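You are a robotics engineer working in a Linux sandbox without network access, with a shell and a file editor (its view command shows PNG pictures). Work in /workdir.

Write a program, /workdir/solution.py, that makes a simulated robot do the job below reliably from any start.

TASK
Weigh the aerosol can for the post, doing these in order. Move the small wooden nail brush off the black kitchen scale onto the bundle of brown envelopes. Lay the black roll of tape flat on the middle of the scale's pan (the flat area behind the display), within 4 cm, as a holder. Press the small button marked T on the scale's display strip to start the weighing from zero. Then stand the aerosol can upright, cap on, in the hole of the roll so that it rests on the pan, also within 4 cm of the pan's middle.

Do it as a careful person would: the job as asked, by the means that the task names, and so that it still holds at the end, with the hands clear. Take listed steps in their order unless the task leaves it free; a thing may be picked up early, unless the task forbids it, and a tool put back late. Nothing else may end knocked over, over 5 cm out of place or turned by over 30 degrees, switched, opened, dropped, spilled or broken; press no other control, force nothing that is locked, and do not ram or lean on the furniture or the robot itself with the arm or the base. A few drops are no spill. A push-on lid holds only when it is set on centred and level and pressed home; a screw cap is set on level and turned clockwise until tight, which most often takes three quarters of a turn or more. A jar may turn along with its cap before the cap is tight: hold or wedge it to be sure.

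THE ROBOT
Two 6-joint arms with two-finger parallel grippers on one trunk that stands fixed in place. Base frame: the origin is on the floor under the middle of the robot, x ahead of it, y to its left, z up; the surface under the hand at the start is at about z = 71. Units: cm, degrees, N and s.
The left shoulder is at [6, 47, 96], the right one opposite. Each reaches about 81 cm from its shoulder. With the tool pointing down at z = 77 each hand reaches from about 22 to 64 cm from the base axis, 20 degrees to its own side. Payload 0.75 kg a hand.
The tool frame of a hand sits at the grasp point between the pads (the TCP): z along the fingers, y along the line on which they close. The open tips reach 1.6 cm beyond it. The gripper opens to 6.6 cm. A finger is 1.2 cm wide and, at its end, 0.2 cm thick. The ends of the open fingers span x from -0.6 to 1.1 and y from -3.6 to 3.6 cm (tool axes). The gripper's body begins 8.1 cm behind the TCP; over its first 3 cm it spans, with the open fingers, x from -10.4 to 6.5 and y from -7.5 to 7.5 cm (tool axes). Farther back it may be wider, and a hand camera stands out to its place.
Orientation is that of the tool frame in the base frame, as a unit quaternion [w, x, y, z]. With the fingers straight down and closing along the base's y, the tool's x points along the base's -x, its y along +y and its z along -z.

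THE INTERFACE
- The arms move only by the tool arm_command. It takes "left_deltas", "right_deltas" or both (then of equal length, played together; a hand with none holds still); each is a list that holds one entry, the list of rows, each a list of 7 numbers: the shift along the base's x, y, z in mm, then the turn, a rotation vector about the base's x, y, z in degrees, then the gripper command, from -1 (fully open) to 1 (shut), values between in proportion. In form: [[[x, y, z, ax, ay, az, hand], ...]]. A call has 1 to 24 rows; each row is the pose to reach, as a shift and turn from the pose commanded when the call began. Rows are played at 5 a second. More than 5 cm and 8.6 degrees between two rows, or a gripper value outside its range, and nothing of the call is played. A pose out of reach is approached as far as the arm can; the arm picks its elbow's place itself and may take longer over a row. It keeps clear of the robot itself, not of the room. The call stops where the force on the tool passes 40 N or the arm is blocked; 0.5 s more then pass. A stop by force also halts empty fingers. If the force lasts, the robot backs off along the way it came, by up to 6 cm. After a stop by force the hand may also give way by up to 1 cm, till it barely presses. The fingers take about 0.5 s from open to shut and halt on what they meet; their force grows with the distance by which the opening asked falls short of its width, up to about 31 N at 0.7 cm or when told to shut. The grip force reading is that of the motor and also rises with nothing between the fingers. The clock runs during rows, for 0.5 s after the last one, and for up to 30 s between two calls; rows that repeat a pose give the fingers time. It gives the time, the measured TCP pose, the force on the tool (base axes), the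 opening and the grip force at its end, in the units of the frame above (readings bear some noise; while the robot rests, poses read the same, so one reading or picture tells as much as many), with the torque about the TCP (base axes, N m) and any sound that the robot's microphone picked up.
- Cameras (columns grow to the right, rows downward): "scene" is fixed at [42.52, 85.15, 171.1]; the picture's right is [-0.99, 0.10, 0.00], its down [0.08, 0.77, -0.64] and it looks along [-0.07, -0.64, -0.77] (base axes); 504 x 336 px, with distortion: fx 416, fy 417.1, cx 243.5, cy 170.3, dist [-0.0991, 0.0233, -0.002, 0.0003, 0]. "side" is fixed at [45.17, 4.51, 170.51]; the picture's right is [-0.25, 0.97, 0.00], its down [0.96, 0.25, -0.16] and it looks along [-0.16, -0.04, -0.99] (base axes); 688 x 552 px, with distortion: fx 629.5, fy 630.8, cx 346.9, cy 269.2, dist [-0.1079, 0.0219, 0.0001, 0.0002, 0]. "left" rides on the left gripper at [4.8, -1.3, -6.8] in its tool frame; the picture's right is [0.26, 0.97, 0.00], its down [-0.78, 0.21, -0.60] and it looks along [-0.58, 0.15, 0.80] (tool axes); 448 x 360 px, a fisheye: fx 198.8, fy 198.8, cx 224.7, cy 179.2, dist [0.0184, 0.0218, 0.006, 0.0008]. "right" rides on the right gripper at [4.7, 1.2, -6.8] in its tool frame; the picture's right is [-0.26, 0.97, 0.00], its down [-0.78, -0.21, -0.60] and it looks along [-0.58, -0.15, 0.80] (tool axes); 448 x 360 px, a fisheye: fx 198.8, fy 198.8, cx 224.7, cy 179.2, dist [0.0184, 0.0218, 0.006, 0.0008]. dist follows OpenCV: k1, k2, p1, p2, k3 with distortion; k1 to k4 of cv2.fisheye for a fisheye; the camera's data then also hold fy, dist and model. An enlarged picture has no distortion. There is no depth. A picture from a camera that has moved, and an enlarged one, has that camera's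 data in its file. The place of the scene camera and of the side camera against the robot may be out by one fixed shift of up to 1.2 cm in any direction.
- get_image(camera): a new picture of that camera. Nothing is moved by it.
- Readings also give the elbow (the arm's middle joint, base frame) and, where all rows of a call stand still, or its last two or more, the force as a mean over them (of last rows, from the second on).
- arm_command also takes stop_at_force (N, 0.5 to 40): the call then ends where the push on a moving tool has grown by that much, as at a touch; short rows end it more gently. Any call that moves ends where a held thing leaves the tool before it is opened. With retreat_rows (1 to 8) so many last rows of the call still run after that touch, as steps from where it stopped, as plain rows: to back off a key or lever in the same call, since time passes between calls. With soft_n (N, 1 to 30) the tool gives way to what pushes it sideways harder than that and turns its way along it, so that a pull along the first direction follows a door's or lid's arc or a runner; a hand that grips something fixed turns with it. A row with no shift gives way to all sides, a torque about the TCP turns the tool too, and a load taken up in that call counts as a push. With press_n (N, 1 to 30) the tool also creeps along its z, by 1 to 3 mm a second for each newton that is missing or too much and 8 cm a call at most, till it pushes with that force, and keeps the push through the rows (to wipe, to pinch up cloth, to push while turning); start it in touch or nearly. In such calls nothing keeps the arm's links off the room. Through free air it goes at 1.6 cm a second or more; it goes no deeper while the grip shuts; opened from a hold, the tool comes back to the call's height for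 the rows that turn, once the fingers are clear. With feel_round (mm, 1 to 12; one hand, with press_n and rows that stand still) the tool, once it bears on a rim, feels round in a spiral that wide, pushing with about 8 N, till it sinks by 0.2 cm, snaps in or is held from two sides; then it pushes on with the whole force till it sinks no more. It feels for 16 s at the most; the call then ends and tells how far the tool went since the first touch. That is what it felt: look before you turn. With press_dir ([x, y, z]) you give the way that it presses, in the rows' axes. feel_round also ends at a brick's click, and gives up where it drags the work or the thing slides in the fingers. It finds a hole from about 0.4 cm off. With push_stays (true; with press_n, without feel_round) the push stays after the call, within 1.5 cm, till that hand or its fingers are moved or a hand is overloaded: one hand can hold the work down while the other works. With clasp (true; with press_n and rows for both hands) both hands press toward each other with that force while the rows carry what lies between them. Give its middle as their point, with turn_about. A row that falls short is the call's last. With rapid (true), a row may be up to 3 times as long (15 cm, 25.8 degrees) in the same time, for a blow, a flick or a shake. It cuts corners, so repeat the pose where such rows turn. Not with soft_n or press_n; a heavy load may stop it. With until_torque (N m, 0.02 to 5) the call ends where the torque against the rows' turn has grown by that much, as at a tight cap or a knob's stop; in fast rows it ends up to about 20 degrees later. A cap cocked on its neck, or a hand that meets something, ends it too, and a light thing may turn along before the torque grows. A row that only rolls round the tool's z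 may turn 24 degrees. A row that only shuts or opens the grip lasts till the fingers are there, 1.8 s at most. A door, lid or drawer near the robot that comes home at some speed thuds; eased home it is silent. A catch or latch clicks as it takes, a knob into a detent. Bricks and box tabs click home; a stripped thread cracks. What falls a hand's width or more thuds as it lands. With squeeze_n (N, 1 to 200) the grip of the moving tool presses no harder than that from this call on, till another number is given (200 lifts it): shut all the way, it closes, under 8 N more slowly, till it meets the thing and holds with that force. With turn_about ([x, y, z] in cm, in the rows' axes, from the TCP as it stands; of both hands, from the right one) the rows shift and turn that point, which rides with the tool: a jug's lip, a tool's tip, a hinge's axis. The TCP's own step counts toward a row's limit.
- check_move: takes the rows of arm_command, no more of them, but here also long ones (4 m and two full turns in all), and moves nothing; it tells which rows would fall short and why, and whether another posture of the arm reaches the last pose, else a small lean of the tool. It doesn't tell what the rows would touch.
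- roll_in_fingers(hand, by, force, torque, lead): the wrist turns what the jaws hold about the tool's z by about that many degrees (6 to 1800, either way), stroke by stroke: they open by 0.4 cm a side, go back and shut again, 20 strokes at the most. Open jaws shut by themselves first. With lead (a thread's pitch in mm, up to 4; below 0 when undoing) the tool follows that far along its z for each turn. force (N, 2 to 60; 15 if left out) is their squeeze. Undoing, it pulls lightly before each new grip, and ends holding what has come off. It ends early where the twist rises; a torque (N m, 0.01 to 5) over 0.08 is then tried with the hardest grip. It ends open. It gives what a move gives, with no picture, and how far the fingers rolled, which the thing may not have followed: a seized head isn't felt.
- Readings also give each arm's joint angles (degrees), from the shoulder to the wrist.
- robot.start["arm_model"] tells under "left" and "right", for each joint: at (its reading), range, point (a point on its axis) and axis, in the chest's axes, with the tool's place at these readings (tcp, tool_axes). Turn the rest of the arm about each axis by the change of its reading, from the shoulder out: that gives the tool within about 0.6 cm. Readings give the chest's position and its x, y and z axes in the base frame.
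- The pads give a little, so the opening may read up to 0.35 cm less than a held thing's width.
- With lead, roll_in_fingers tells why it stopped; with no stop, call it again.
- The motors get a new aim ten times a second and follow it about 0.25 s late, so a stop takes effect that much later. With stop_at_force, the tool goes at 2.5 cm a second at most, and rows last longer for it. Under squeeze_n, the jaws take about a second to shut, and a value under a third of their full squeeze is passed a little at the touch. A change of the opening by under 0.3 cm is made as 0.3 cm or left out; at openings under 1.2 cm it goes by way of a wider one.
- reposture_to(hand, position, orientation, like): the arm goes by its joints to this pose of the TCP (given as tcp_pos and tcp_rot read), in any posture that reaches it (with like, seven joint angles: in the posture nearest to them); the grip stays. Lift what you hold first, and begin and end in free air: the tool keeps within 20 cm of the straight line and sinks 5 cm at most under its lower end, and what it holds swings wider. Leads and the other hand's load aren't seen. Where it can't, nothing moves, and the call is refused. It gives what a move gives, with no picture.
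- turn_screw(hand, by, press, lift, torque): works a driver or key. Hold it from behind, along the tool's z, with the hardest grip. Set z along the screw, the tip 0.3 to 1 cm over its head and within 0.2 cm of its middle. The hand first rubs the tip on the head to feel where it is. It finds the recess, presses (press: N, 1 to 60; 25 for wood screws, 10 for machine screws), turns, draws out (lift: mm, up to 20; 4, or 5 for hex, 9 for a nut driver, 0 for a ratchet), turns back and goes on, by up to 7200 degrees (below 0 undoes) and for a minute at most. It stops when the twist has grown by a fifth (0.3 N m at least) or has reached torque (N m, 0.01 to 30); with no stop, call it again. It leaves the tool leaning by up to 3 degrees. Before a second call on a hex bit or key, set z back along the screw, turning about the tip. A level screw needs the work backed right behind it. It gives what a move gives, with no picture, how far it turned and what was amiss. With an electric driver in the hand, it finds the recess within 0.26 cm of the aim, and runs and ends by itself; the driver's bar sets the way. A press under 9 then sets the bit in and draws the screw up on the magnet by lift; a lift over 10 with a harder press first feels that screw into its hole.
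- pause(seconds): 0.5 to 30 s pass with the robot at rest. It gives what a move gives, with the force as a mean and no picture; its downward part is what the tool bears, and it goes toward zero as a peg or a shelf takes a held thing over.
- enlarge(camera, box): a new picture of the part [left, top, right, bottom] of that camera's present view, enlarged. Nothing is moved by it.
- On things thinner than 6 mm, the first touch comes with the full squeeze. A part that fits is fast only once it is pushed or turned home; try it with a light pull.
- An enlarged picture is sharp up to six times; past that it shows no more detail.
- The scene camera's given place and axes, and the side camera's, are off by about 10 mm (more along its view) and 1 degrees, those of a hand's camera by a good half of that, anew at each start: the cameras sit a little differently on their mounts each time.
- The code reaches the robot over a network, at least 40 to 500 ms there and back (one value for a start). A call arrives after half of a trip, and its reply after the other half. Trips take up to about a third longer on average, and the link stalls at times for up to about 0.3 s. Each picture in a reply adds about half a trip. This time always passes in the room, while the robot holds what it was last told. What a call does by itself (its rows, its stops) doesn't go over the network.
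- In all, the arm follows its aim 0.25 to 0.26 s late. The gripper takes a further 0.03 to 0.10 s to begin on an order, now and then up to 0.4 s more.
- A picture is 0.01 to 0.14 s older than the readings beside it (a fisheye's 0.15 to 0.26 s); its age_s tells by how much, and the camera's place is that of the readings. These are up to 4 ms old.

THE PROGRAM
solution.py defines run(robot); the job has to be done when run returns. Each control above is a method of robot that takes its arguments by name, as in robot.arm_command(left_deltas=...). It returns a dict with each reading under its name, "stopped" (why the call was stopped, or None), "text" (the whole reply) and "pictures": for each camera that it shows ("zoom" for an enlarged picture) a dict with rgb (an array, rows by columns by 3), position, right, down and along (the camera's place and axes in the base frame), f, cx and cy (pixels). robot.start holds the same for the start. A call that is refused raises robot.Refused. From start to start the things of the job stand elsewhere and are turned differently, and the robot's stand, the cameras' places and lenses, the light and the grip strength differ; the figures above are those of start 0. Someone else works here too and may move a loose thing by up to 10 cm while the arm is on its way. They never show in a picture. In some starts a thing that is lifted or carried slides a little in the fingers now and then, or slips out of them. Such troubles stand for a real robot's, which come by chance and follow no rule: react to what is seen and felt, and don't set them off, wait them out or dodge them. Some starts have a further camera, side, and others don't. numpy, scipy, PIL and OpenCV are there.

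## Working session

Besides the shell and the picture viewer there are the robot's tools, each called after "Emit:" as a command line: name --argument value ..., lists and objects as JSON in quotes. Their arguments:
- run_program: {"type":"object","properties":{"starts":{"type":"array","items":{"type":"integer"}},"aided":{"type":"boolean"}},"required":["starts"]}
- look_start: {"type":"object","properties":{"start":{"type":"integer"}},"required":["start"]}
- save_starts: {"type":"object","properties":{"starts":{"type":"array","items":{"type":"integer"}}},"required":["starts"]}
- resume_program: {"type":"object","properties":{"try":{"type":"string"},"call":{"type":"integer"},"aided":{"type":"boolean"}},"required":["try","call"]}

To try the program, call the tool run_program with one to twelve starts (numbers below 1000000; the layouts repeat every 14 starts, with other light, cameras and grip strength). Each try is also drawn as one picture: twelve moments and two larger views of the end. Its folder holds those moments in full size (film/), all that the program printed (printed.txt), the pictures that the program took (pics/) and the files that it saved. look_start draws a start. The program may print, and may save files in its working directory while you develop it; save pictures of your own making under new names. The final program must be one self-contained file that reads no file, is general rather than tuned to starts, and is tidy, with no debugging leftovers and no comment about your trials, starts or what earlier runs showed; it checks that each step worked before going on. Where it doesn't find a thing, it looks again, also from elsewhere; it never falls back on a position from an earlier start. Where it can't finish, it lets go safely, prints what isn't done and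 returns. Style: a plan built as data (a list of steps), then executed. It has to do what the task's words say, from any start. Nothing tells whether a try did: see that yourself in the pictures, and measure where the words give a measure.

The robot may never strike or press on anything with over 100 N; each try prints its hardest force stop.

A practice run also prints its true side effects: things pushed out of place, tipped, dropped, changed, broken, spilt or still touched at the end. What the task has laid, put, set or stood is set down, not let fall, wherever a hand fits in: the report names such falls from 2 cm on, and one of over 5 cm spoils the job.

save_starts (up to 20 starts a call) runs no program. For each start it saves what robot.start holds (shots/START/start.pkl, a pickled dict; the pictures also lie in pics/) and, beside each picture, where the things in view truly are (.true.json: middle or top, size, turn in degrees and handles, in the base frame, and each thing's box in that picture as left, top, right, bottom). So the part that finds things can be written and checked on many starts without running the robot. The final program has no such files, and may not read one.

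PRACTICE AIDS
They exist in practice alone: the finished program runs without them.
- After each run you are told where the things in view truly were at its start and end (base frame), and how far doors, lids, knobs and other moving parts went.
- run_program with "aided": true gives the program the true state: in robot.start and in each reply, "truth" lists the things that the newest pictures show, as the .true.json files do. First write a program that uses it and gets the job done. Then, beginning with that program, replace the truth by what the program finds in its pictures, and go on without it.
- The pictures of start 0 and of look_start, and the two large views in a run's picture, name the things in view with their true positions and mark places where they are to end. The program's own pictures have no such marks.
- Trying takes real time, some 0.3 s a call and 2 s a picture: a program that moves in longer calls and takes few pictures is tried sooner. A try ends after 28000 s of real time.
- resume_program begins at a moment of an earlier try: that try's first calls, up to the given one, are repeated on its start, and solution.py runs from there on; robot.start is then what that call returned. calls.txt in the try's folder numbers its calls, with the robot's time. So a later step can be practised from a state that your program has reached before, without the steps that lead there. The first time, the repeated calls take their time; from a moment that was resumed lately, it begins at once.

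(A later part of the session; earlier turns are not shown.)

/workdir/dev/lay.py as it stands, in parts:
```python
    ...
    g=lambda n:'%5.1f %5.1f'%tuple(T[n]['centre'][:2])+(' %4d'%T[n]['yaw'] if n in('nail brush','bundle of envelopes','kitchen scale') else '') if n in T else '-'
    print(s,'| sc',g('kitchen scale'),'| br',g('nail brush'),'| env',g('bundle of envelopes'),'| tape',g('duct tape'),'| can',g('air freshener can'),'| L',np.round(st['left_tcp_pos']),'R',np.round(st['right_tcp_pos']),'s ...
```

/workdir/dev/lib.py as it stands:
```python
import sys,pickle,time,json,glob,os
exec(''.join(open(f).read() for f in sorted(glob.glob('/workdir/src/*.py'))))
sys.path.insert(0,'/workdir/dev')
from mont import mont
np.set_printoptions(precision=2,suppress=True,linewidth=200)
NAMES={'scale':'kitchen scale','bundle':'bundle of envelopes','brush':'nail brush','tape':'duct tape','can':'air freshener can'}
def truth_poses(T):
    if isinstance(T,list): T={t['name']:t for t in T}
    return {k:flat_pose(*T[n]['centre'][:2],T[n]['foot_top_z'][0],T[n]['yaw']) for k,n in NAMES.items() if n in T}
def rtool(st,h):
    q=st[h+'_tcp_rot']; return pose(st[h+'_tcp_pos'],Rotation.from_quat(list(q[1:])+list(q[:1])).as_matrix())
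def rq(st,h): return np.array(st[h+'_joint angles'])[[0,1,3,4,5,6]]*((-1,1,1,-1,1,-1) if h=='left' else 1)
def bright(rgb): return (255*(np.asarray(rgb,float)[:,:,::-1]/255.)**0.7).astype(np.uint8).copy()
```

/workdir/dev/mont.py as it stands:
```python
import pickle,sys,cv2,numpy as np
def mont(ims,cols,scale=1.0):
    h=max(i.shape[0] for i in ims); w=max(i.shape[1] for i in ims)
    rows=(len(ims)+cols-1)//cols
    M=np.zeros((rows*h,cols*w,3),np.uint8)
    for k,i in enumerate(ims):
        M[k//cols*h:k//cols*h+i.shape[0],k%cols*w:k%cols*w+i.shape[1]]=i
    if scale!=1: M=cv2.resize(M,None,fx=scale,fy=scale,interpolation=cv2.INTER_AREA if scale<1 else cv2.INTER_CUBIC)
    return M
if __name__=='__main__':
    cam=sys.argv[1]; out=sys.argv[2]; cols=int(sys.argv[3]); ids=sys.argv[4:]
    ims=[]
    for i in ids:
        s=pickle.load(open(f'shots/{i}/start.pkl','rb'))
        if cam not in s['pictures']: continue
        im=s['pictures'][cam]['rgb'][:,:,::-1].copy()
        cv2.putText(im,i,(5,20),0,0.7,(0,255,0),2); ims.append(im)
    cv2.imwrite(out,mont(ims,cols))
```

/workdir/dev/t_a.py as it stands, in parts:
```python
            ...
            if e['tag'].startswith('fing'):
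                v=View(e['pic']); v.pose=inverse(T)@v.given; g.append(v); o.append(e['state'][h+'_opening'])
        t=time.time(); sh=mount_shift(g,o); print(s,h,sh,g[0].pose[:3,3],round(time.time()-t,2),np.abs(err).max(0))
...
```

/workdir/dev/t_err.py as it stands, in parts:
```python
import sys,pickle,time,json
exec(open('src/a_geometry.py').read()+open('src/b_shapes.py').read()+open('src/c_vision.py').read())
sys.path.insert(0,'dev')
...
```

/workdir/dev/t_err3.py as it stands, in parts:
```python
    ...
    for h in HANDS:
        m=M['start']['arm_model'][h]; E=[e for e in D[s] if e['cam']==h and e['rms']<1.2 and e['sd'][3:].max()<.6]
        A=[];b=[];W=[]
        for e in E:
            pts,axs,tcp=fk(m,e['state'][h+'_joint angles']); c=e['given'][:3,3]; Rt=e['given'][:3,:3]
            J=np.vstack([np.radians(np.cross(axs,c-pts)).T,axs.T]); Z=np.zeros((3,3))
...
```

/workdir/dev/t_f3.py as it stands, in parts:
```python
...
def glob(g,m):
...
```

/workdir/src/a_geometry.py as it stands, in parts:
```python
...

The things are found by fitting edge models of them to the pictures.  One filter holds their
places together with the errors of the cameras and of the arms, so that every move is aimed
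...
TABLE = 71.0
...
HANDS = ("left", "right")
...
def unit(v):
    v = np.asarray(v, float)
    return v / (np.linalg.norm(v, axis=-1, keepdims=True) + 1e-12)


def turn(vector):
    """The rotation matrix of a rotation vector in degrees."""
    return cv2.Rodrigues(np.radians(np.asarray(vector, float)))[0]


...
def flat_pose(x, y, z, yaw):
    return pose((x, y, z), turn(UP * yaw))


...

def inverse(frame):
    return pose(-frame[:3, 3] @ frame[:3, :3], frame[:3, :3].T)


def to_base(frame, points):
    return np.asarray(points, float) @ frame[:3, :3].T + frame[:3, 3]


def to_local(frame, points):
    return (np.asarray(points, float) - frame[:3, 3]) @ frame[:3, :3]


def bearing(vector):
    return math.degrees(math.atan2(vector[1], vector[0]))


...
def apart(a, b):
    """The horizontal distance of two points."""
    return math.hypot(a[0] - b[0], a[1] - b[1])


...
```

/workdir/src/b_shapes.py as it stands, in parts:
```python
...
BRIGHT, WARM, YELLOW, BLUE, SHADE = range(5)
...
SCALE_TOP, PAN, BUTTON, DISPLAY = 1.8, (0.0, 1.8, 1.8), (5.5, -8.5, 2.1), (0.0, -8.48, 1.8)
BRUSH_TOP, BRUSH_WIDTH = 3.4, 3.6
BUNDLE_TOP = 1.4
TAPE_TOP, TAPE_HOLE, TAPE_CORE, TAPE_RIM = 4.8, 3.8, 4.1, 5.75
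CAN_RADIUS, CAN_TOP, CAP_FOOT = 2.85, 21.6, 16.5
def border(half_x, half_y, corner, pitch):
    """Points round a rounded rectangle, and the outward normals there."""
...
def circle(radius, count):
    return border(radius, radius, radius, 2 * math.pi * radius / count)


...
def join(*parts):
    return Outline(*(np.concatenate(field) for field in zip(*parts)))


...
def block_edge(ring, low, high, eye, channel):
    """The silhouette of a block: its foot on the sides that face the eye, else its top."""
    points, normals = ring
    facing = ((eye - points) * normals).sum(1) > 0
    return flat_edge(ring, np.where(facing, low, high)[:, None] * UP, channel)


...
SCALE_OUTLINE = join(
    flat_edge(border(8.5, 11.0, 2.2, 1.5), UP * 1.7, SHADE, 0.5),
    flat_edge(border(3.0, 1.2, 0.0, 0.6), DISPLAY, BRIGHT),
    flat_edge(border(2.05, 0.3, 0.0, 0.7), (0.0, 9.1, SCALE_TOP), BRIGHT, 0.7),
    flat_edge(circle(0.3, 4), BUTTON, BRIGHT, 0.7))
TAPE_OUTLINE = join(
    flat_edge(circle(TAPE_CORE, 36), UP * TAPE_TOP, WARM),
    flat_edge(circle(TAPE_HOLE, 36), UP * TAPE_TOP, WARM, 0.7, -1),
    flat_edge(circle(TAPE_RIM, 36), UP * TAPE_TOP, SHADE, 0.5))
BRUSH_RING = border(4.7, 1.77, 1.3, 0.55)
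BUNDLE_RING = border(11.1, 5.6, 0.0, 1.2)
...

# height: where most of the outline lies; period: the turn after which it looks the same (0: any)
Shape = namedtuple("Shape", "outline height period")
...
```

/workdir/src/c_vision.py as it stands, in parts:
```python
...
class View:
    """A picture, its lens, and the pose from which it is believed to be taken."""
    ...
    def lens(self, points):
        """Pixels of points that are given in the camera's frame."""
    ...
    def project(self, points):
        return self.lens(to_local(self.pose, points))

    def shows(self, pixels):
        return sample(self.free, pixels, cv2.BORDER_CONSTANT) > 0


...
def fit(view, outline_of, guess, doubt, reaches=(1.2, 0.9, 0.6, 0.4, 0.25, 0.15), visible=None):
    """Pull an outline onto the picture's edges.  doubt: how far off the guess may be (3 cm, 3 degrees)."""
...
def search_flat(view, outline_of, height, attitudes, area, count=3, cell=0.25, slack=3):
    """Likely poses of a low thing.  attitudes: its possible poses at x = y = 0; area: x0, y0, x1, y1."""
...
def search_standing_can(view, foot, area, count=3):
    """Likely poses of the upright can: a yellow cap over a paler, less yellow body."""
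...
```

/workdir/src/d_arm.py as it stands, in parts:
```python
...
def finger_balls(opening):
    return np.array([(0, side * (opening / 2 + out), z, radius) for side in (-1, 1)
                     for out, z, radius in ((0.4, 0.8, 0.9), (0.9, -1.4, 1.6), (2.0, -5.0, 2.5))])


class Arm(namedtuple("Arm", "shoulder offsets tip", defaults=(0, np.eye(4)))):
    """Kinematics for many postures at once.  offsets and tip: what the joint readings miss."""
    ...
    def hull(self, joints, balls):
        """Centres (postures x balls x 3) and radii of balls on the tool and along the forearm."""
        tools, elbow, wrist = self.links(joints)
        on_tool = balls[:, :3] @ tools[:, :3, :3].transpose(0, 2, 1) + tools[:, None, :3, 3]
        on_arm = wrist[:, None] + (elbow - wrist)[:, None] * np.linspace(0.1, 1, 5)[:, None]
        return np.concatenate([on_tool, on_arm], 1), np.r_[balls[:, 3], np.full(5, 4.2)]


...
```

View /workdir/view/a.png

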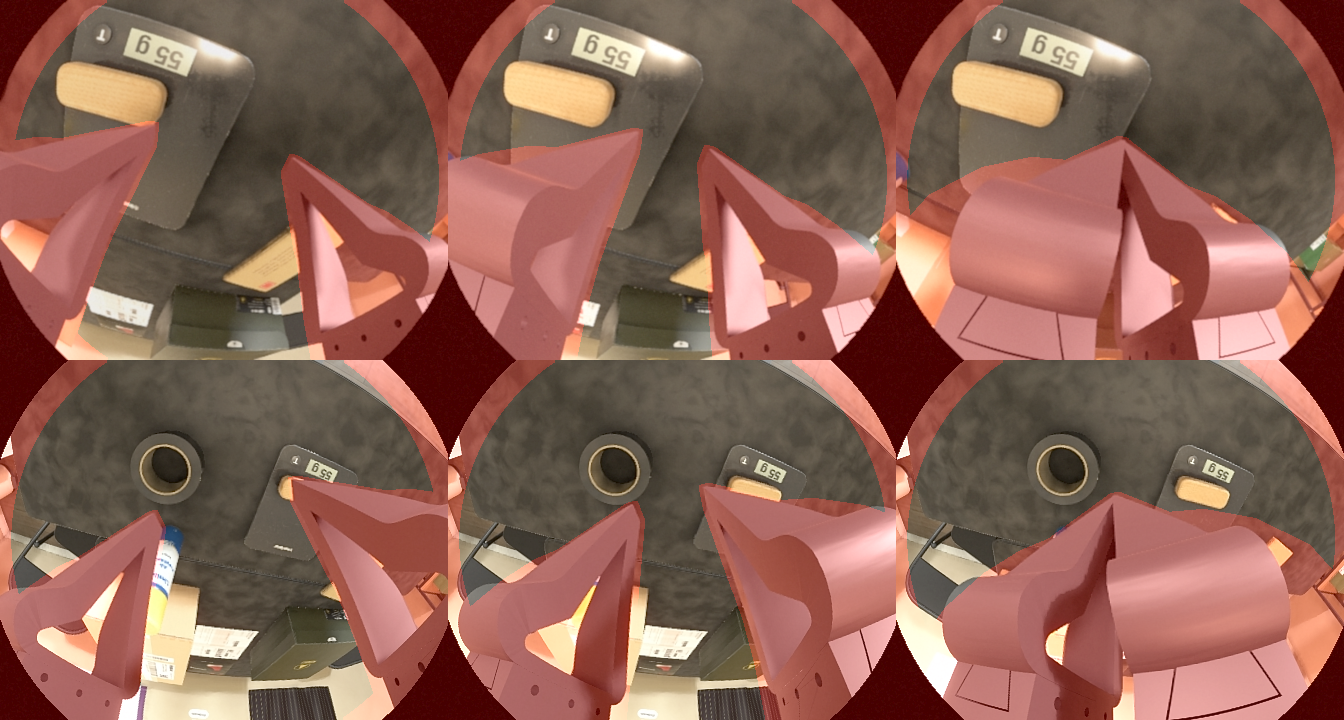

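```bash
cd /workdir; python3 dev/t_err3.py; python3 - <<'E'
s=open('src/b_shapes.py').read()
a=s.index('# height: where most')
s=s[:a]+'''# level: where most of the outline lies; period: the turn after which it looks the same (0: any);
# body: half its length, half its width, its height and the radius of its corners;
# plain: the share of its outline that a good picture shows.
Shape = namedtuple("Shape", "outline level period body plain")
SHAPES = {
    "scale": Shape(lambda eye: SCALE_OUTLINE, SCALE_TOP, 360, (8.5, 11.0, SCALE_TOP, 2.2), 0.65),
    "bundle": Shape(lambda eye: block_edge(BUNDLE_RING, 0.2, BUNDLE_TOP, eye, WARM),
                    1.0, 180, (11.2, 5.7, BUNDLE_TOP, 0.0), 0.9),
    "brush": Shape(lambda eye: block_edge(BRUSH_RING, 1.6, BRUSH_TOP - 0.25, eye, WARM),
                   2.6, 180, (4.75, BRUSH_WIDTH / 2, BRUSH_TOP, 1.3), 0.85),
    "tape": Shape(lambda eye: TAPE_OUTLINE, TAPE_TOP, 0, (TAPE_RIM, TAPE_RIM, TAPE_TOP, TAPE_RIM), 0.6),
    "can": Shape(can_outline, 16.0, 0, (CAN_RADIUS, CAN_RADIUS, CAN_TOP, CAN_RADIUS), 0.78),
}


def outside(points, frame, body):
    """How far points lie outside a body (inside: below zero)."""
    half_x, half_y, height, corner = body
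    x, y, z = np.moveaxis(to_local(frame, points), -1, 0)
    x, y, z = np.abs(x) - half_x + corner, np.abs(y) - half_y + corner, np.abs(z - height / 2) - height / 2
    side = np.hypot(np.maximum(x, 0), np.maximum(y, 0)) + np.minimum(np.maximum(x, y), 0) - corner
    return np.hypot(np.maximum(side, 0), np.maximum(z, 0)) + np.minimum(np.maximum(side, z), 0)


'''
open('src/b_shapes.py','w').write(s)
s=open('src/d_arm.py').read()
s=s.replace('''        on_arm = wrist[:, None] + (elbow - wrist)[:, None] * np.linspace(0.1, 1, 5)[:, None]
        return np.concatenate([on_tool, on_arm], 1), np.r_[balls[:, 3], np.full(5, 4.2)]
''','''        on_arm = [start[:, None] + (end - start)[:, None] * np.linspace(0.1, 0.9, 5)[:, None]
                  for start, end in ((wrist, elbow), (elbow, self.shoulder))]
        return np.concatenate([on_tool, *on_arm], 1), np.r_[balls[:, 3], np.full(10, 4.2)]
''').replace("on the tool and along the forearm","on the tool and along the arm")
open('src/d_arm.py','w').write(s)
s=open('src/a_geometry.py').read()
s=s.replace('''def inverse(frame):''','''def small(error):
    """The pose of a shift and a rotation vector."""
    return pose(error[:3], turn(error[3:]))


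def inverse(frame):''')
open('src/a_geometry.py','w').write(s)
E
cat > src/e_world.py <<'E'
# ---------------------------------------------------------------- what is believed about the room

FIXED_CAMERAS = ("scene", "side")
WORK_AREA = (19, -52, 82, 52)
PLATFORM = (pose((-12.5, 0, 0)), (30.0, 70.0, 83.5, 0.0))       # the robot's own stand


def six(cm, degrees):
    return np.repeat([cm, degrees], 3).astype(float)


CAMERA_DOUBT = six(1.4, 1.0)
WOBBLE = six(0.15, 0.35)        # the part of an arm's error that changes as it moves
ARM_DOUBT = np.r_[0.7, 1.0, 1.0, 2.5, 2.5, 2.5, 0.5, 0.5, 0.5, six(0.25, 0.6), WOBBLE]
SIGHTING_DOUBT = six(0.07, 0.7)
SURPRISE = 30.0                 # a sighting that disagrees more than this shows a thing that has moved


class World:
    """An extended Kalman filter over the things' poses and the errors of cameras and arms."""

    def __init__(self, start):
        doubts = {**dict.fromkeys(FIXED_CAMERAS, CAMERA_DOUBT), **dict.fromkeys(HANDS, ARM_DOUBT),
                  **dict.fromkeys(SHAPES, np.ones(6))}
        ends = np.cumsum([len(doubt) for doubt in doubts.values()])
        self.block = {name: np.arange(end - len(doubts[name]), end) for name, end in zip(doubts, ends)}
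        self.state = np.zeros(ends[-1])
        self.spread = np.diag(np.concatenate(list(doubts.values())) ** 2)
        self.frames, self.holders, self.joints, self.openings, self.mounts = {}, {}, {}, {}, {}
        self.shoulders = {hand: np.add(start["chest position"], start["arm_model"][hand]["point"][1])
                          for hand in HANDS}
        self.read(start)
        for hand in HANDS:
            self.mounts[hand] = inverse(self.read_tool(hand)) @ View(start["pictures"][hand]).given

    def read(self, reply):
        """Take in the arms' readings."""
        for hand, signs in zip(HANDS, ((-1, 1, 1, -1, 1, -1), 1)):
            joints = np.delete(reply[hand + "_joint angles"], 2) * signs
            kept = math.exp(-np.abs(joints - self.joints.get(hand, joints)).max() / 12)
            self.joints[hand], self.openings[hand] = joints, reply[hand + "_opening"]
            wobble = self.block[hand][-6:]
            self.state[wobble] *= kept
            self.spread[wobble] *= kept
            self.spread[:, wobble] *= kept
            self.spread[wobble, wobble] += (1 - kept * kept) * WOBBLE ** 2

    def part(self, name, state=None):
        return (self.state if state is None else state)[self.block[name]]

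    def read_tool(self, hand):
        return Arm(self.shoulders[hand]).tool(self.joints[hand])

    def arm(self, hand, state=None):
        errors = self.part(hand, state)
        return Arm(self.shoulders[hand] + errors[6:9], errors[:6], small(errors[9:15] + errors[15:]))

    def tool(self, hand, state=None):
        return self.arm(hand, state).tool(self.joints[hand])

    def eye(self, camera, view, state=None):
        if camera in HANDS:
            return self.tool(camera, state) @ self.mounts[camera]
        return view.given @ small(self.part(camera, state))

    def pose(self, name, state=None):
        frame = self.frames[name] @ small(self.part(name, state))
        return self.tool(self.holders[name], state) @ frame if name in self.holders else frame

    def put(self, name, frame, doubt, holder=None):
        """Believe a thing to be here, whatever was believed before."""
        block = self.block[name]
        self.state[block] = self.spread[block] = self.spread[:, block] = 0
        self.spread[block, block] = np.square(doubt)
        self.holders.pop(name, None)
        self.frames[name] = frame
        if holder:
            self.holders[name], self.frames[name] = holder, inverse(self.tool(holder)) @ frame

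    def forget(self, name):
        self.frames.pop(name, None)
        self.holders.pop(name, None)

    def loosen(self, name, doubt):
        self.spread[self.block[name], self.block[name]] += np.square(doubt)

    def floor(self, name, place):
        """The height of what a thing at this place lies on, and whether it lies wholly on that."""
        for other in ("scale", "bundle"):
            if other in self.frames and name not in ("scale", "bundle"):
                frame, body = self.pose(other), SHAPES[other].body
                beyond = outside(np.r_[place[:2], TABLE], frame, (*body[:2], 100, body[3])
                                 if False else body)
        return TABLE, True

E
```

```text
2 left 11 joint [ 0.69  2.87 -2.76 -3.75  1.3   0.86] eye [ 0.38  1.24 -0.51 -0.22  0.63  0.41] base [-0.94 -0.03 -0.24] res [0.33 0.59 0.43 1.12 0.75 0.76]
2 right 9 joint [-0.36 -0.14 -0.45  1.18 -2.57 -0.88] eye [ 0.09  0.07 -0.42 -0.21  0.37  0.25] base [-1.19 -0.26 -0.41] res [0.18 0.11 0.21 0.3  0.48 0.21]
3 left 11 joint [-0.47 -0.45  0.09  0.66 -0.67  0.04] eye [-0.34 -0.73  0.11  0.07  0.2   0.18] base [-0.62 -0.21 -0.7 ] res [0.04 0.09 0.13 0.17 0.13 0.11]
3 right 7 joint [-0.1  -0.32  0.29  1.73  1.61 -0.87] eye [ 0.33  0.17  0.4  -0.45 -0.08 -0.11] base [ 0.86  0.19 -0.33] res [0.13 0.16 0.17 0.3  0.3  0.17]
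4 left 13 joint [-0.37  0.17  0.2  -0.04  2.18 -3.14] eye [ 0.11 -0.34  0.03 -0.12  0.15  0.17] base [ 0.49 -0.31 -0.08] res [0.07 0.12 0.08 0.22 0.13 0.2 ]
4 right 16 joint [-0.32 -0.12  0.06  0.87 -0.58  0.28] eye [ 0.14  0.22  0.59 -0.32  0.02  0.01] base [-0.12  0.32 -0.13] res [0.13 0.1  0.08 0.17 0.23 0.12]
6 left 10 joint [-0.84 -1.34  1.28  1.02  0.25 -1.81] eye [-0.03 -0.22 -0.08 -0.55  0.12  0.12] base [-0.01 -0.22 -0.43] res [0.16 0.14 0.1  0.15 0.19 0.21]
6 right 11 joint [-0.11  2.6  -2.16 -1.45  1.28 -2.31] eye [-0.3   0.02  0.45 -0.03  0.6   0.44] base [ 0.1  -0.06  0.68] res [0.17 0.09 0.2  0.47 0.51 0.17]
13 left 14 joint [-1.29  0.37  0.01  2.66  0.83 -0.71] eye [ 0.03 -0.17  0.29 -0.26  0.09  0.08] base [0.16 0.01 0.24] res [0.13 0.19 0.16 0.44 0.31 0.25]
13 right 14 joint [-0.42  0.22  0.19  0.79 -0.76  2.76] eye [ 0.27  0.29  0.26 -0.51 -0.19 -0.11] base [-0.12 -0.19 -0.08] res [0.23 0.3  0.1  0.31 0.29 0.22]
```

```bash
cd /workdir; python3 - <<'E'
s=open('src/b_shapes.py').read()
a=s.index('def outside(')
s=s[:a]+'''def beside(points, frame, body):
    """How far points lie outside a body's footprint (inside: below zero)."""
    half_x, half_y, _, corner = body
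    x, y = np.moveaxis(np.abs(to_local(frame, points)[..., :2]) - (half_x, half_y) + corner, -1, 0)
    return np.hypot(np.maximum(x, 0), np.maximum(y, 0)) + np.minimum(np.maximum(x, y), 0) - corner


def outside(points, frame, body):
    """How far points lie outside a body (inside: below zero)."""
    side, over = beside(points, frame, body), np.abs(to_local(frame, points)[..., 2] - body[2] / 2) - body[2] / 2
    return np.hypot(np.maximum(side, 0), np.maximum(over, 0)) + np.minimum(np.maximum(side, over), 0)


'''
open('src/b_shapes.py','w').write(s)
s=open('src/e_world.py').read()
s=s[:s.index('    def floor(')]+'''    def floor(self, name, place):
        """The height of what a thing at this place lies on, and whether it surely lies flat on that."""
        for other in SUPPORTS:
            if other in self.frames and name not in SUPPORTS:
                body = SHAPES[other].body
                gap = beside(place, self.pose(other), body)
                if gap < SHAPES[name].body[1]:
                    return TABLE + body[2], gap < -0.8
        return TABLE, True

    def lay(self, name, frame, doubt):
        """Believe a thing to rest within doubt (cm) of here."""
        floor, flat = self.floor(name, frame[:3, 3])
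        if flat:
            self.put(name, flat_pose(*frame[:2, 3], floor, bearing(frame[:3, 0])), (doubt, doubt, 0.06, 0.3, 0.3, 10))
        else:
            self.put(name, frame, six(doubt, 12))

    def weigh(self, misses, sources, name):
        """The state and spread that a measurement of a thing leads to, and how unlikely it is."""
        state, block = self.state, self.block[name]
        for _ in range(3):
            miss = misses(state)
            slopes = np.zeros((len(miss), len(state)))
            for i in np.concatenate([self.block[source] for source in {name, *sources}]):
                slopes[:, i] = (misses(state + 1e-3 * (np.arange(len(state)) == i)) - miss) / 1e-3
            news = slopes @ (state - self.state) - miss
            blur = slopes[:, block] * SIGHTING_DOUBT
            precision = np.linalg.inv(slopes @ self.spread @ slopes.T + blur @ blur.T + np.eye(len(miss)))
            gain = self.spread @ slopes.T @ precision
            state = self.state + gain @ news
        spread = self.spread - gain @ slopes @ self.spread
        return state, (spread + spread.T) / 2, news @ precision @ news

    def accept(self, name, sighting, camera, view):
        """Take in a sighting, unless it contradicts what is believed."""
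        period, turned = SHAPES[name].period, bearing(self.pose(name)[:3, :3].T @ sighting.pose[:3, 0])
        points = sighting.points @ turn(UP * (period * round(turned / period) if period else turned)).T
        sigma = sighting.sigma * math.sqrt(max(1, len(points) / 20))

        def misfit(in_camera):
            return ((view.lens(in_camera) - sighting.pixels) * sighting.normals).sum(1) / sigma

        def misses(state):
            return misfit(to_local(self.eye(camera, view, state), to_base(self.pose(name, state), points)))

        state, spread, surprise = self.weigh(misses, (camera, self.holders.get(name, camera)), name)
        if surprise > SURPRISE + (misfit(to_local(view.pose, to_base(sighting.pose, sighting.points))) ** 2).sum():
            return False
        self.state, self.spread = state, spread
        return True

    def sightings(self, name, camera, view):
        """The fits of a thing in a picture, near its believed place or anywhere, the best first."""
        shape, guesses, area, floor = SHAPES[name], [], WORK_AREA, TABLE + 0.9 * (name not in SUPPORTS)
        view.pose = self.eye(camera, view)

        def visible(points):
            return self.in_sight(points, view.pose[:3, 3], (name, camera))

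        if name in self.frames:
            guesses.append(self.pose(name))
            x, y, _ = place = guesses[0][:3, 3]
            area, floor = (x - 13, y - 13, x + 13, y + 13), self.floor(name, place)[0]
            if view.shows(view.project(to_base(guesses[0], thing_balls(name)[:, :3]))).sum() == 0:
                return []
        if name == "can" and name not in self.holders:
            guesses += search_standing_can(view, floor, area)
        elif name not in self.holders:
            attitudes = [flat_pose(0, 0, floor, yaw) for yaw in range(0, max(shape.period, 1), 6)]
            guesses += search_flat(view, shape.outline, floor + shape.level, attitudes, area)
        fits = (fit(view, shape.outline, guess, (1, 1, 1.5, 4, 4, 6), visible=visible) for guess in guesses)
        return sorted(filter(None, fits), key=lambda one: -one.support * min(1, one.seen + 0.3))

    def observe(self, name, camera, view):
        """Look for a thing in a picture; tell whether it was seen."""
        for one in self.sightings(name, camera, view)[:2]:
            clearness = one.support / SHAPES[name].plain
            if name in self.frames and clearness > 0.55 and one.seen > 0.3 and self.accept(name, one, camera, view):
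                return True
            if clearness > 0.7 and one.seen > 0.55:
                if name in self.holders:
                    self.put(name, one.pose, six(1.5, 10), self.holders[name])
                else:
                    self.lay(name, one.pose, 5.0)
                self.accept(name, one, camera, view)
                return True
        return False

    def bodies(self, ignore=()):
        return [(self.pose(name), SHAPES[name].body) for name in self.frames if name not in ignore]

    def arm_balls(self, hand):
        centres, radii = self.arm(hand).hull(self.joints[hand], np.r_[PALM_BALLS, finger_balls(self.openings[hand])])
        return centres[0], radii

    def in_sight(self, points, eye, ignore):
        """Which points no other thing and no arm hides from an eye."""
        rays, lengths = unit(eye - points), np.linalg.norm(eye - points, axis=1)[:, None]
        steps = np.minimum(np.geomspace(0.8, 40, 18), lengths)
        clear = np.ones(len(points), bool)
        for frame, body in self.bodies(ignore):
            clear &= outside(points[:, None] + rays[:, None] * steps[..., None], frame, body).min(1) > 0.1
        for centres, radii in (self.arm_balls(hand) for hand in HANDS if hand not in ignore):
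            offsets = centres - points[:, None]
            along = np.clip((offsets * rays[:, None]).sum(2), 0, lengths)
            clear &= (np.linalg.norm(offsets - along[..., None] * rays[:, None], axis=2) > radii).all(1)
        return clear

    def clearance(self, hand, joints, balls, ignore=()):
        """For each posture, the gap between the arm with these balls on its tool and all else."""
        centres, radii = self.arm(hand).hull(joints, balls)
        bodies = [PLATFORM, *self.bodies(ignore)]
        if "scale" in self.frames:
            bodies.append((pose((self.pose("scale")[0, 3] + 57, 0, 0)), FAR_GOODS))
        gaps = [centres[..., 2] - TABLE] + [outside(centres, frame, body) for frame, body in bodies]
        others, sizes = self.arm_balls(other_hand(hand))
        gaps += [np.linalg.norm(centres - other, axis=2) - size - 2 for other, size in zip(others, sizes)]
        return (np.min(gaps, 0) - radii).min(1)


def other_hand(hand):
    return HANDS[1 - HANDS.index(hand)]


'''
s=s.replace('''WORK_AREA =''','''SUPPORTS = ("scale", "bundle")
WORK_AREA =''').replace("# the robot's own stand\n","# the robot's own stand\nFAR_GOODS = (30.0, 70.0, 86.0, 0.0)                             # the boxes on the table beyond the scale\n")
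open('src/e_world.py','w').write(s)
s=open('src/b_shapes.py').read()
s+='''def thing_balls(name):
    """Balls (x, y, z, radius) that fill a thing, in its own frame."""
    half_x, half_y, height, _ = SHAPES[name].body
    radius = min(half_y, height / 2)
    if name == "can":
        return np.array([(0, 0, z, radius) for z in np.linspace(radius, height - radius, 8)])
    ring = border(half_x - radius, half_y - radius, SHAPES[name].body[3] * (name == "tape") - radius * (name == "tape"), 2.6)[0]
    return np.column_stack([ring + UP * height / 2, np.full(len(ring), radius)])


'''
open('src/b_shapes.py','w').write(s)
s=open('src/c_vision.py').read()
open('src/c_vision.py','w').write(s)
E
cat > dev/t_w.py <<'E'
exec(open('dev/lib.py').read())
R={n:[] for n in SHAPES}
for s in range(20):
    st=pickle.load(open(f'shots/{s}/start.pkl','rb')); T={}
    for f in glob.glob(f'shots/{s}/pics/*.true.json'):
        for t in json.load(open(f))['things']: T[t['name']]=t
    TP=truth_poses(T); w=World(st); t0=time.time(); line=''
    for cam in ('side','scene'):
        v=View(st['pictures'][cam]); w2=World(st)
        for n in SHAPES:
            S=w2.sightings(n,cam,v)
            for x in S:
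                R[n].append((s,cam,apart(x.pose[:3,3],TP[n][:3,3])<5.5,x.support/SHAPES[n].plain,x.seen))
            ok=w.observe(n,cam,v); line+=n[0] if ok else '-'
        line+=' '
    print(s,line,' '.join(f"{n} {w.pose(n)[:3,3]-TP[n][:3,3]}" for n in w.frames),round(time.time()-t0,1))
for n in R:
    best={}
    for s,c,ok,q,seen in R[n]:
        if ok and q>best.get((s,c),(0,0))[0]: best[s,c]=(q,seen)
    print(n,'true',len(best),np.array(sorted(best.values())[:9]).T.round(2).tolist(),'\n   false',[(s,c,round(q,2),round(seen,2)) for s,c,ok,q,seen in sorted([r for r in R[n] if not r[2] and r[4]>.3],key=lambda r:-r[3])[:5]])
E
python3 dev/t_w.py | sed 's/np.float64//g'
```

```text
0 sbb-c sbb-c  scale [-0.03 -0.21 -0.01] bundle [ 0.3  -0.26 -0.  ] brush [ 0.04 -0.19  0.01] can [-0.17 -0.43  0.  ] 2.3
1 sbb-- sbbt-  scale [-0.18  1.26 -0.01] bundle [-0.17  1.6  -0.  ] brush [-0.01  1.37  0.01] tape [-0.11  1.1   0.01] 2.3
2 sbbtc sbbtc  scale [0.73 0.05 0.  ] bundle [0.78 0.15 0.  ] brush [ 0.76 -0.01 -0.  ] tape [ 0.93 -0.1  -0.01] can [0.93 0.04 0.  ] 2.2
3 sbbtc sbbtc  scale [-0.75 -0.59 -0.  ] bundle [-0.57 -0.65  0.01] brush [-0.66 -0.58 -0.01] tape [-0.63 -0.54  0.01] can [-0.69 -0.63 -0.01] 2.2
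4 sbbtc sbbtc  scale [ 0.13  0.32 -0.  ] bundle [0.12 0.31 0.  ] brush [0.22 0.27 0.  ] tape [0.42 0.35 0.  ] can [ 0.28  0.47 -0.  ] 2.3
5 sbbtc sbb-c  scale [ 0.22 -0.4   0.01] bundle [-0.17 -0.51  0.01] brush [ 0.31 -0.5  -0.01] tape [ 0.54 -0.43  0.  ] can [ 0.56 -0.15 -0.01] 2.1
6 sbbtc sbbtc  scale [-0.63  0.1  -0.  ] bundle [-1.06  0.45  0.01] brush [-0.62  0.06 -0.  ] tape [-0.14  0.06  0.01] can [-0.1   0.5  -0.01] 2.1
7 sbbtc sbbtc  scale [-0.17  1.06  0.  ] bundle [-0.12  1.29  0.01] brush [-0.13  1.08 -0.01] tape [-0.07  1.03  0.01] can [-0.14  0.95 -0.  ] 2.2
8 sbb-- sbbtc  scale [-0.35  1.57 -0.  ] bundle [-0.58  2.03 -0.  ] brush [-0.28  1.69  0.01] tape [0.27 1.16 0.  ] can [ 0.24  1.42 -0.  ] 2.2
9 sbb-- sbbtc  scale [ 0.7  -0.57 -0.01] bundle [ 0.74 -0.66 -0.  ] brush [ 0.71 -0.57  0.01] tape [ 0.81 -0.46  0.01] can [ 0.77 -0.37  0.  ] 2.3
10 sbb-- sbb-c  scale [ 0.08  0.71 -0.01] bundle [ 0.21  0.68 -0.01] brush [0.2  0.64 0.02] can [0.3  0.59 0.01] 2.2
11 sbb-c sbbtc  scale [ 0.6  -0.03 -0.01] bundle [ 0.59 -0.06  0.01] brush [ 0.65 -0.01 -0.  ] can [ 0.62  0.03 -0.  ] tape [ 0.71 -0.08  0.01] 2.2
12 sbbtc sbbtc  scale [-0.22  0.56 -0.  ] bundle [-0.    0.59 -0.01] brush [-0.11  0.52  0.02] tape [-0.27  0.57 -0.  ] can [-0.21  0.52 -0.  ] 2.1
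13 sbbtc sbbtc  scale [ 1.82 -0.26 -0.01] bundle [ 1.9  -0.35  0.01] brush [ 1.88 -0.23  0.  ] tape [ 1.82 -0.19  0.  ] can [ 1.77 -0.19 -0.01] 2.1
14 s-bt- sbbtc  scale [-0.13 -0.29  0.  ] brush [-0.01 -0.32  0.  ] tape [-0.11 -0.22  0.01] bundle [-0.01 -0.34 -0.  ] can [-0.26 -0.21 -0.01] 2.3
15 sb--c sbbtc  scale [-1.51 -0.35 -0.  ] bundle [-1.67 -0.58  0.01] can [-1.37 -0.21 -0.01] brush [-1.43 -0.46  0.  ] tape [-1.3  -0.13  0.  ] 2.2
16 sbbtc sbbtc  scale [ 0.02 -0.37 -0.  ] bundle [-0.04 -0.34  0.01] brush [ 0.08 -0.45 -0.01] tape [ 0.31 -0.37  0.01] can [ 0.18 -0.23 -0.  ] 2.3
17 sbbtc sbbtc  scale [-0.11  0.47 -0.01] bundle [-0.11  0.45  0.03] brush [ 0.    0.46 -0.01] tape [0.11 0.5  0.  ] can [ 0.01  0.63 -0.  ] 2.3
18 sbbtc sbbtc  scale [-0.12 -0.31 -0.01] bundle [-0.06 -0.21  0.01] brush [-0.09 -0.26 -0.01] tape [-0.   -0.34  0.01] can [ 0.08 -0.29 -0.01] 2.3
19 sbbtc sbbtc  scale [ 0.61  0.23 -0.  ] bundle [0.39 0.14 0.01] brush [0.72 0.09 0.01] tape [0.81 0.18 0.  ] can [ 0.94  0.25 -0.01] 2.4
scale true 40 [[0.73, 0.81, 0.87, 0.88, 0.91, 0.93, 0.93, 0.97, 0.97], [0.98, 1.0, 1.0, 1.0, 1.0, 1.0, 1.0, 1.0, 1.0]] 
   false [(16, 'side', (0.91), (0.74)), (17, 'scene', (0.89), (0.76)), (2, 'scene', (0.88), (0.79)), (8, 'scene', (0.86), (0.79)), (0, 'scene', (0.85), (1.0))]
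bundle true 40 [[0.85, 0.88, 0.92, 0.94, 0.94, 0.95, 0.96, 0.96, 0.97], [1.0, 1.0, 0.6, 1.0, 1.0, 0.95, 1.0, 1.0, 0.84]] 
   false [(18, 'scene', (0.95), (0.57)), (3, 'scene', (0.94), (0.36)), (1, 'side', (0.86), (0.43)), (8, 'scene', (0.85), (1.0)), (14, 'scene', (0.85), (1.0))]
brush true 39 [[0.65, 0.74, 0.81, 0.82, 0.88, 0.89, 0.92, 0.92, 0.98], [1.0, 1.0, 1.0, 1.0, 1.0, 1.0, 1.0, 1.0, 1.0]] 
   false [(7, 'scene', (0.95), (0.46)), (19, 'scene', (0.89), (1.0)), (10, 'side', (0.78), (0.59)), (14, 'scene', (0.73), (1.0)), (7, 'scene', (0.66), (1.0))]
tape true 38 [[0.54, 0.62, 0.63, 0.68, 0.68, 0.69, 0.69, 0.76, 0.76], [1.0, 1.0, 1.0, 1.0, 1.0, 1.0, 1.0, 1.0, 1.0]] 
   false [(10, 'scene', (0.6), (1.0)), (10, 'scene', (0.54), (1.0)), (8, 'side', (0.5), (0.37)), (0, 'scene', (0.48), (1.0)), (4, 'scene', (0.47), (0.31))]
can true 40 [[0.36, 0.49, 0.61, 0.82, 0.84, 0.9, 0.92, 0.94, 0.94], [0.82, 1.0, 1.0, 1.0, 1.0, 0.5, 1.0, 1.0, 1.0]] 
   false [(12, 'side', (0.43), (1.0)), (5, 'side', (0.3), (0.85)), (6, 'side', (0.28), (1.0)), (8, 'side', (0.27), (1.0)), (7, 'side', (0.27), (1.0))]
```

```bash
cd /workdir; cat > dev/t_w2.py <<'E'
exec(open('dev/lib.py').read())
ims=[]
for s,cam,n in [(16,'side','scale'),(17,'scene','scale'),(0,'scene','scale'),(18,'scene','bundle'),(8,'scene','bundle'),(19,'scene','brush'),(10,'scene','tape'),(14,'scene','brush'),(8,'side','can')]:
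    st=pickle.load(open(f'shots/{s}/start.pkl','rb')); v=View(st['pictures'][cam]); w=World(st); im=bright(v.rgb)
    for k,x in enumerate(w.sightings(n,cam,v)):
        for p in x.pixels: cv2.circle(im,tuple(np.round(p).astype(int)),1,[(0,255,0),(0,0,255),(255,0,0)][k],-1)
        cv2.putText(im,f'{s} {n} {x.support/SHAPES[n].plain:.2f} {x.seen:.2f} {x.pose[:3,3].round()}',(5,15+15*k),0,.45,(0,255,255),1)
    ims.append(cv2.resize(im,(504,336)) if cam=='side' else im)
cv2.imwrite('view/a.png',mont(ims,3))
E
python3 dev/t_w2.py
```

```text
(no output)
```

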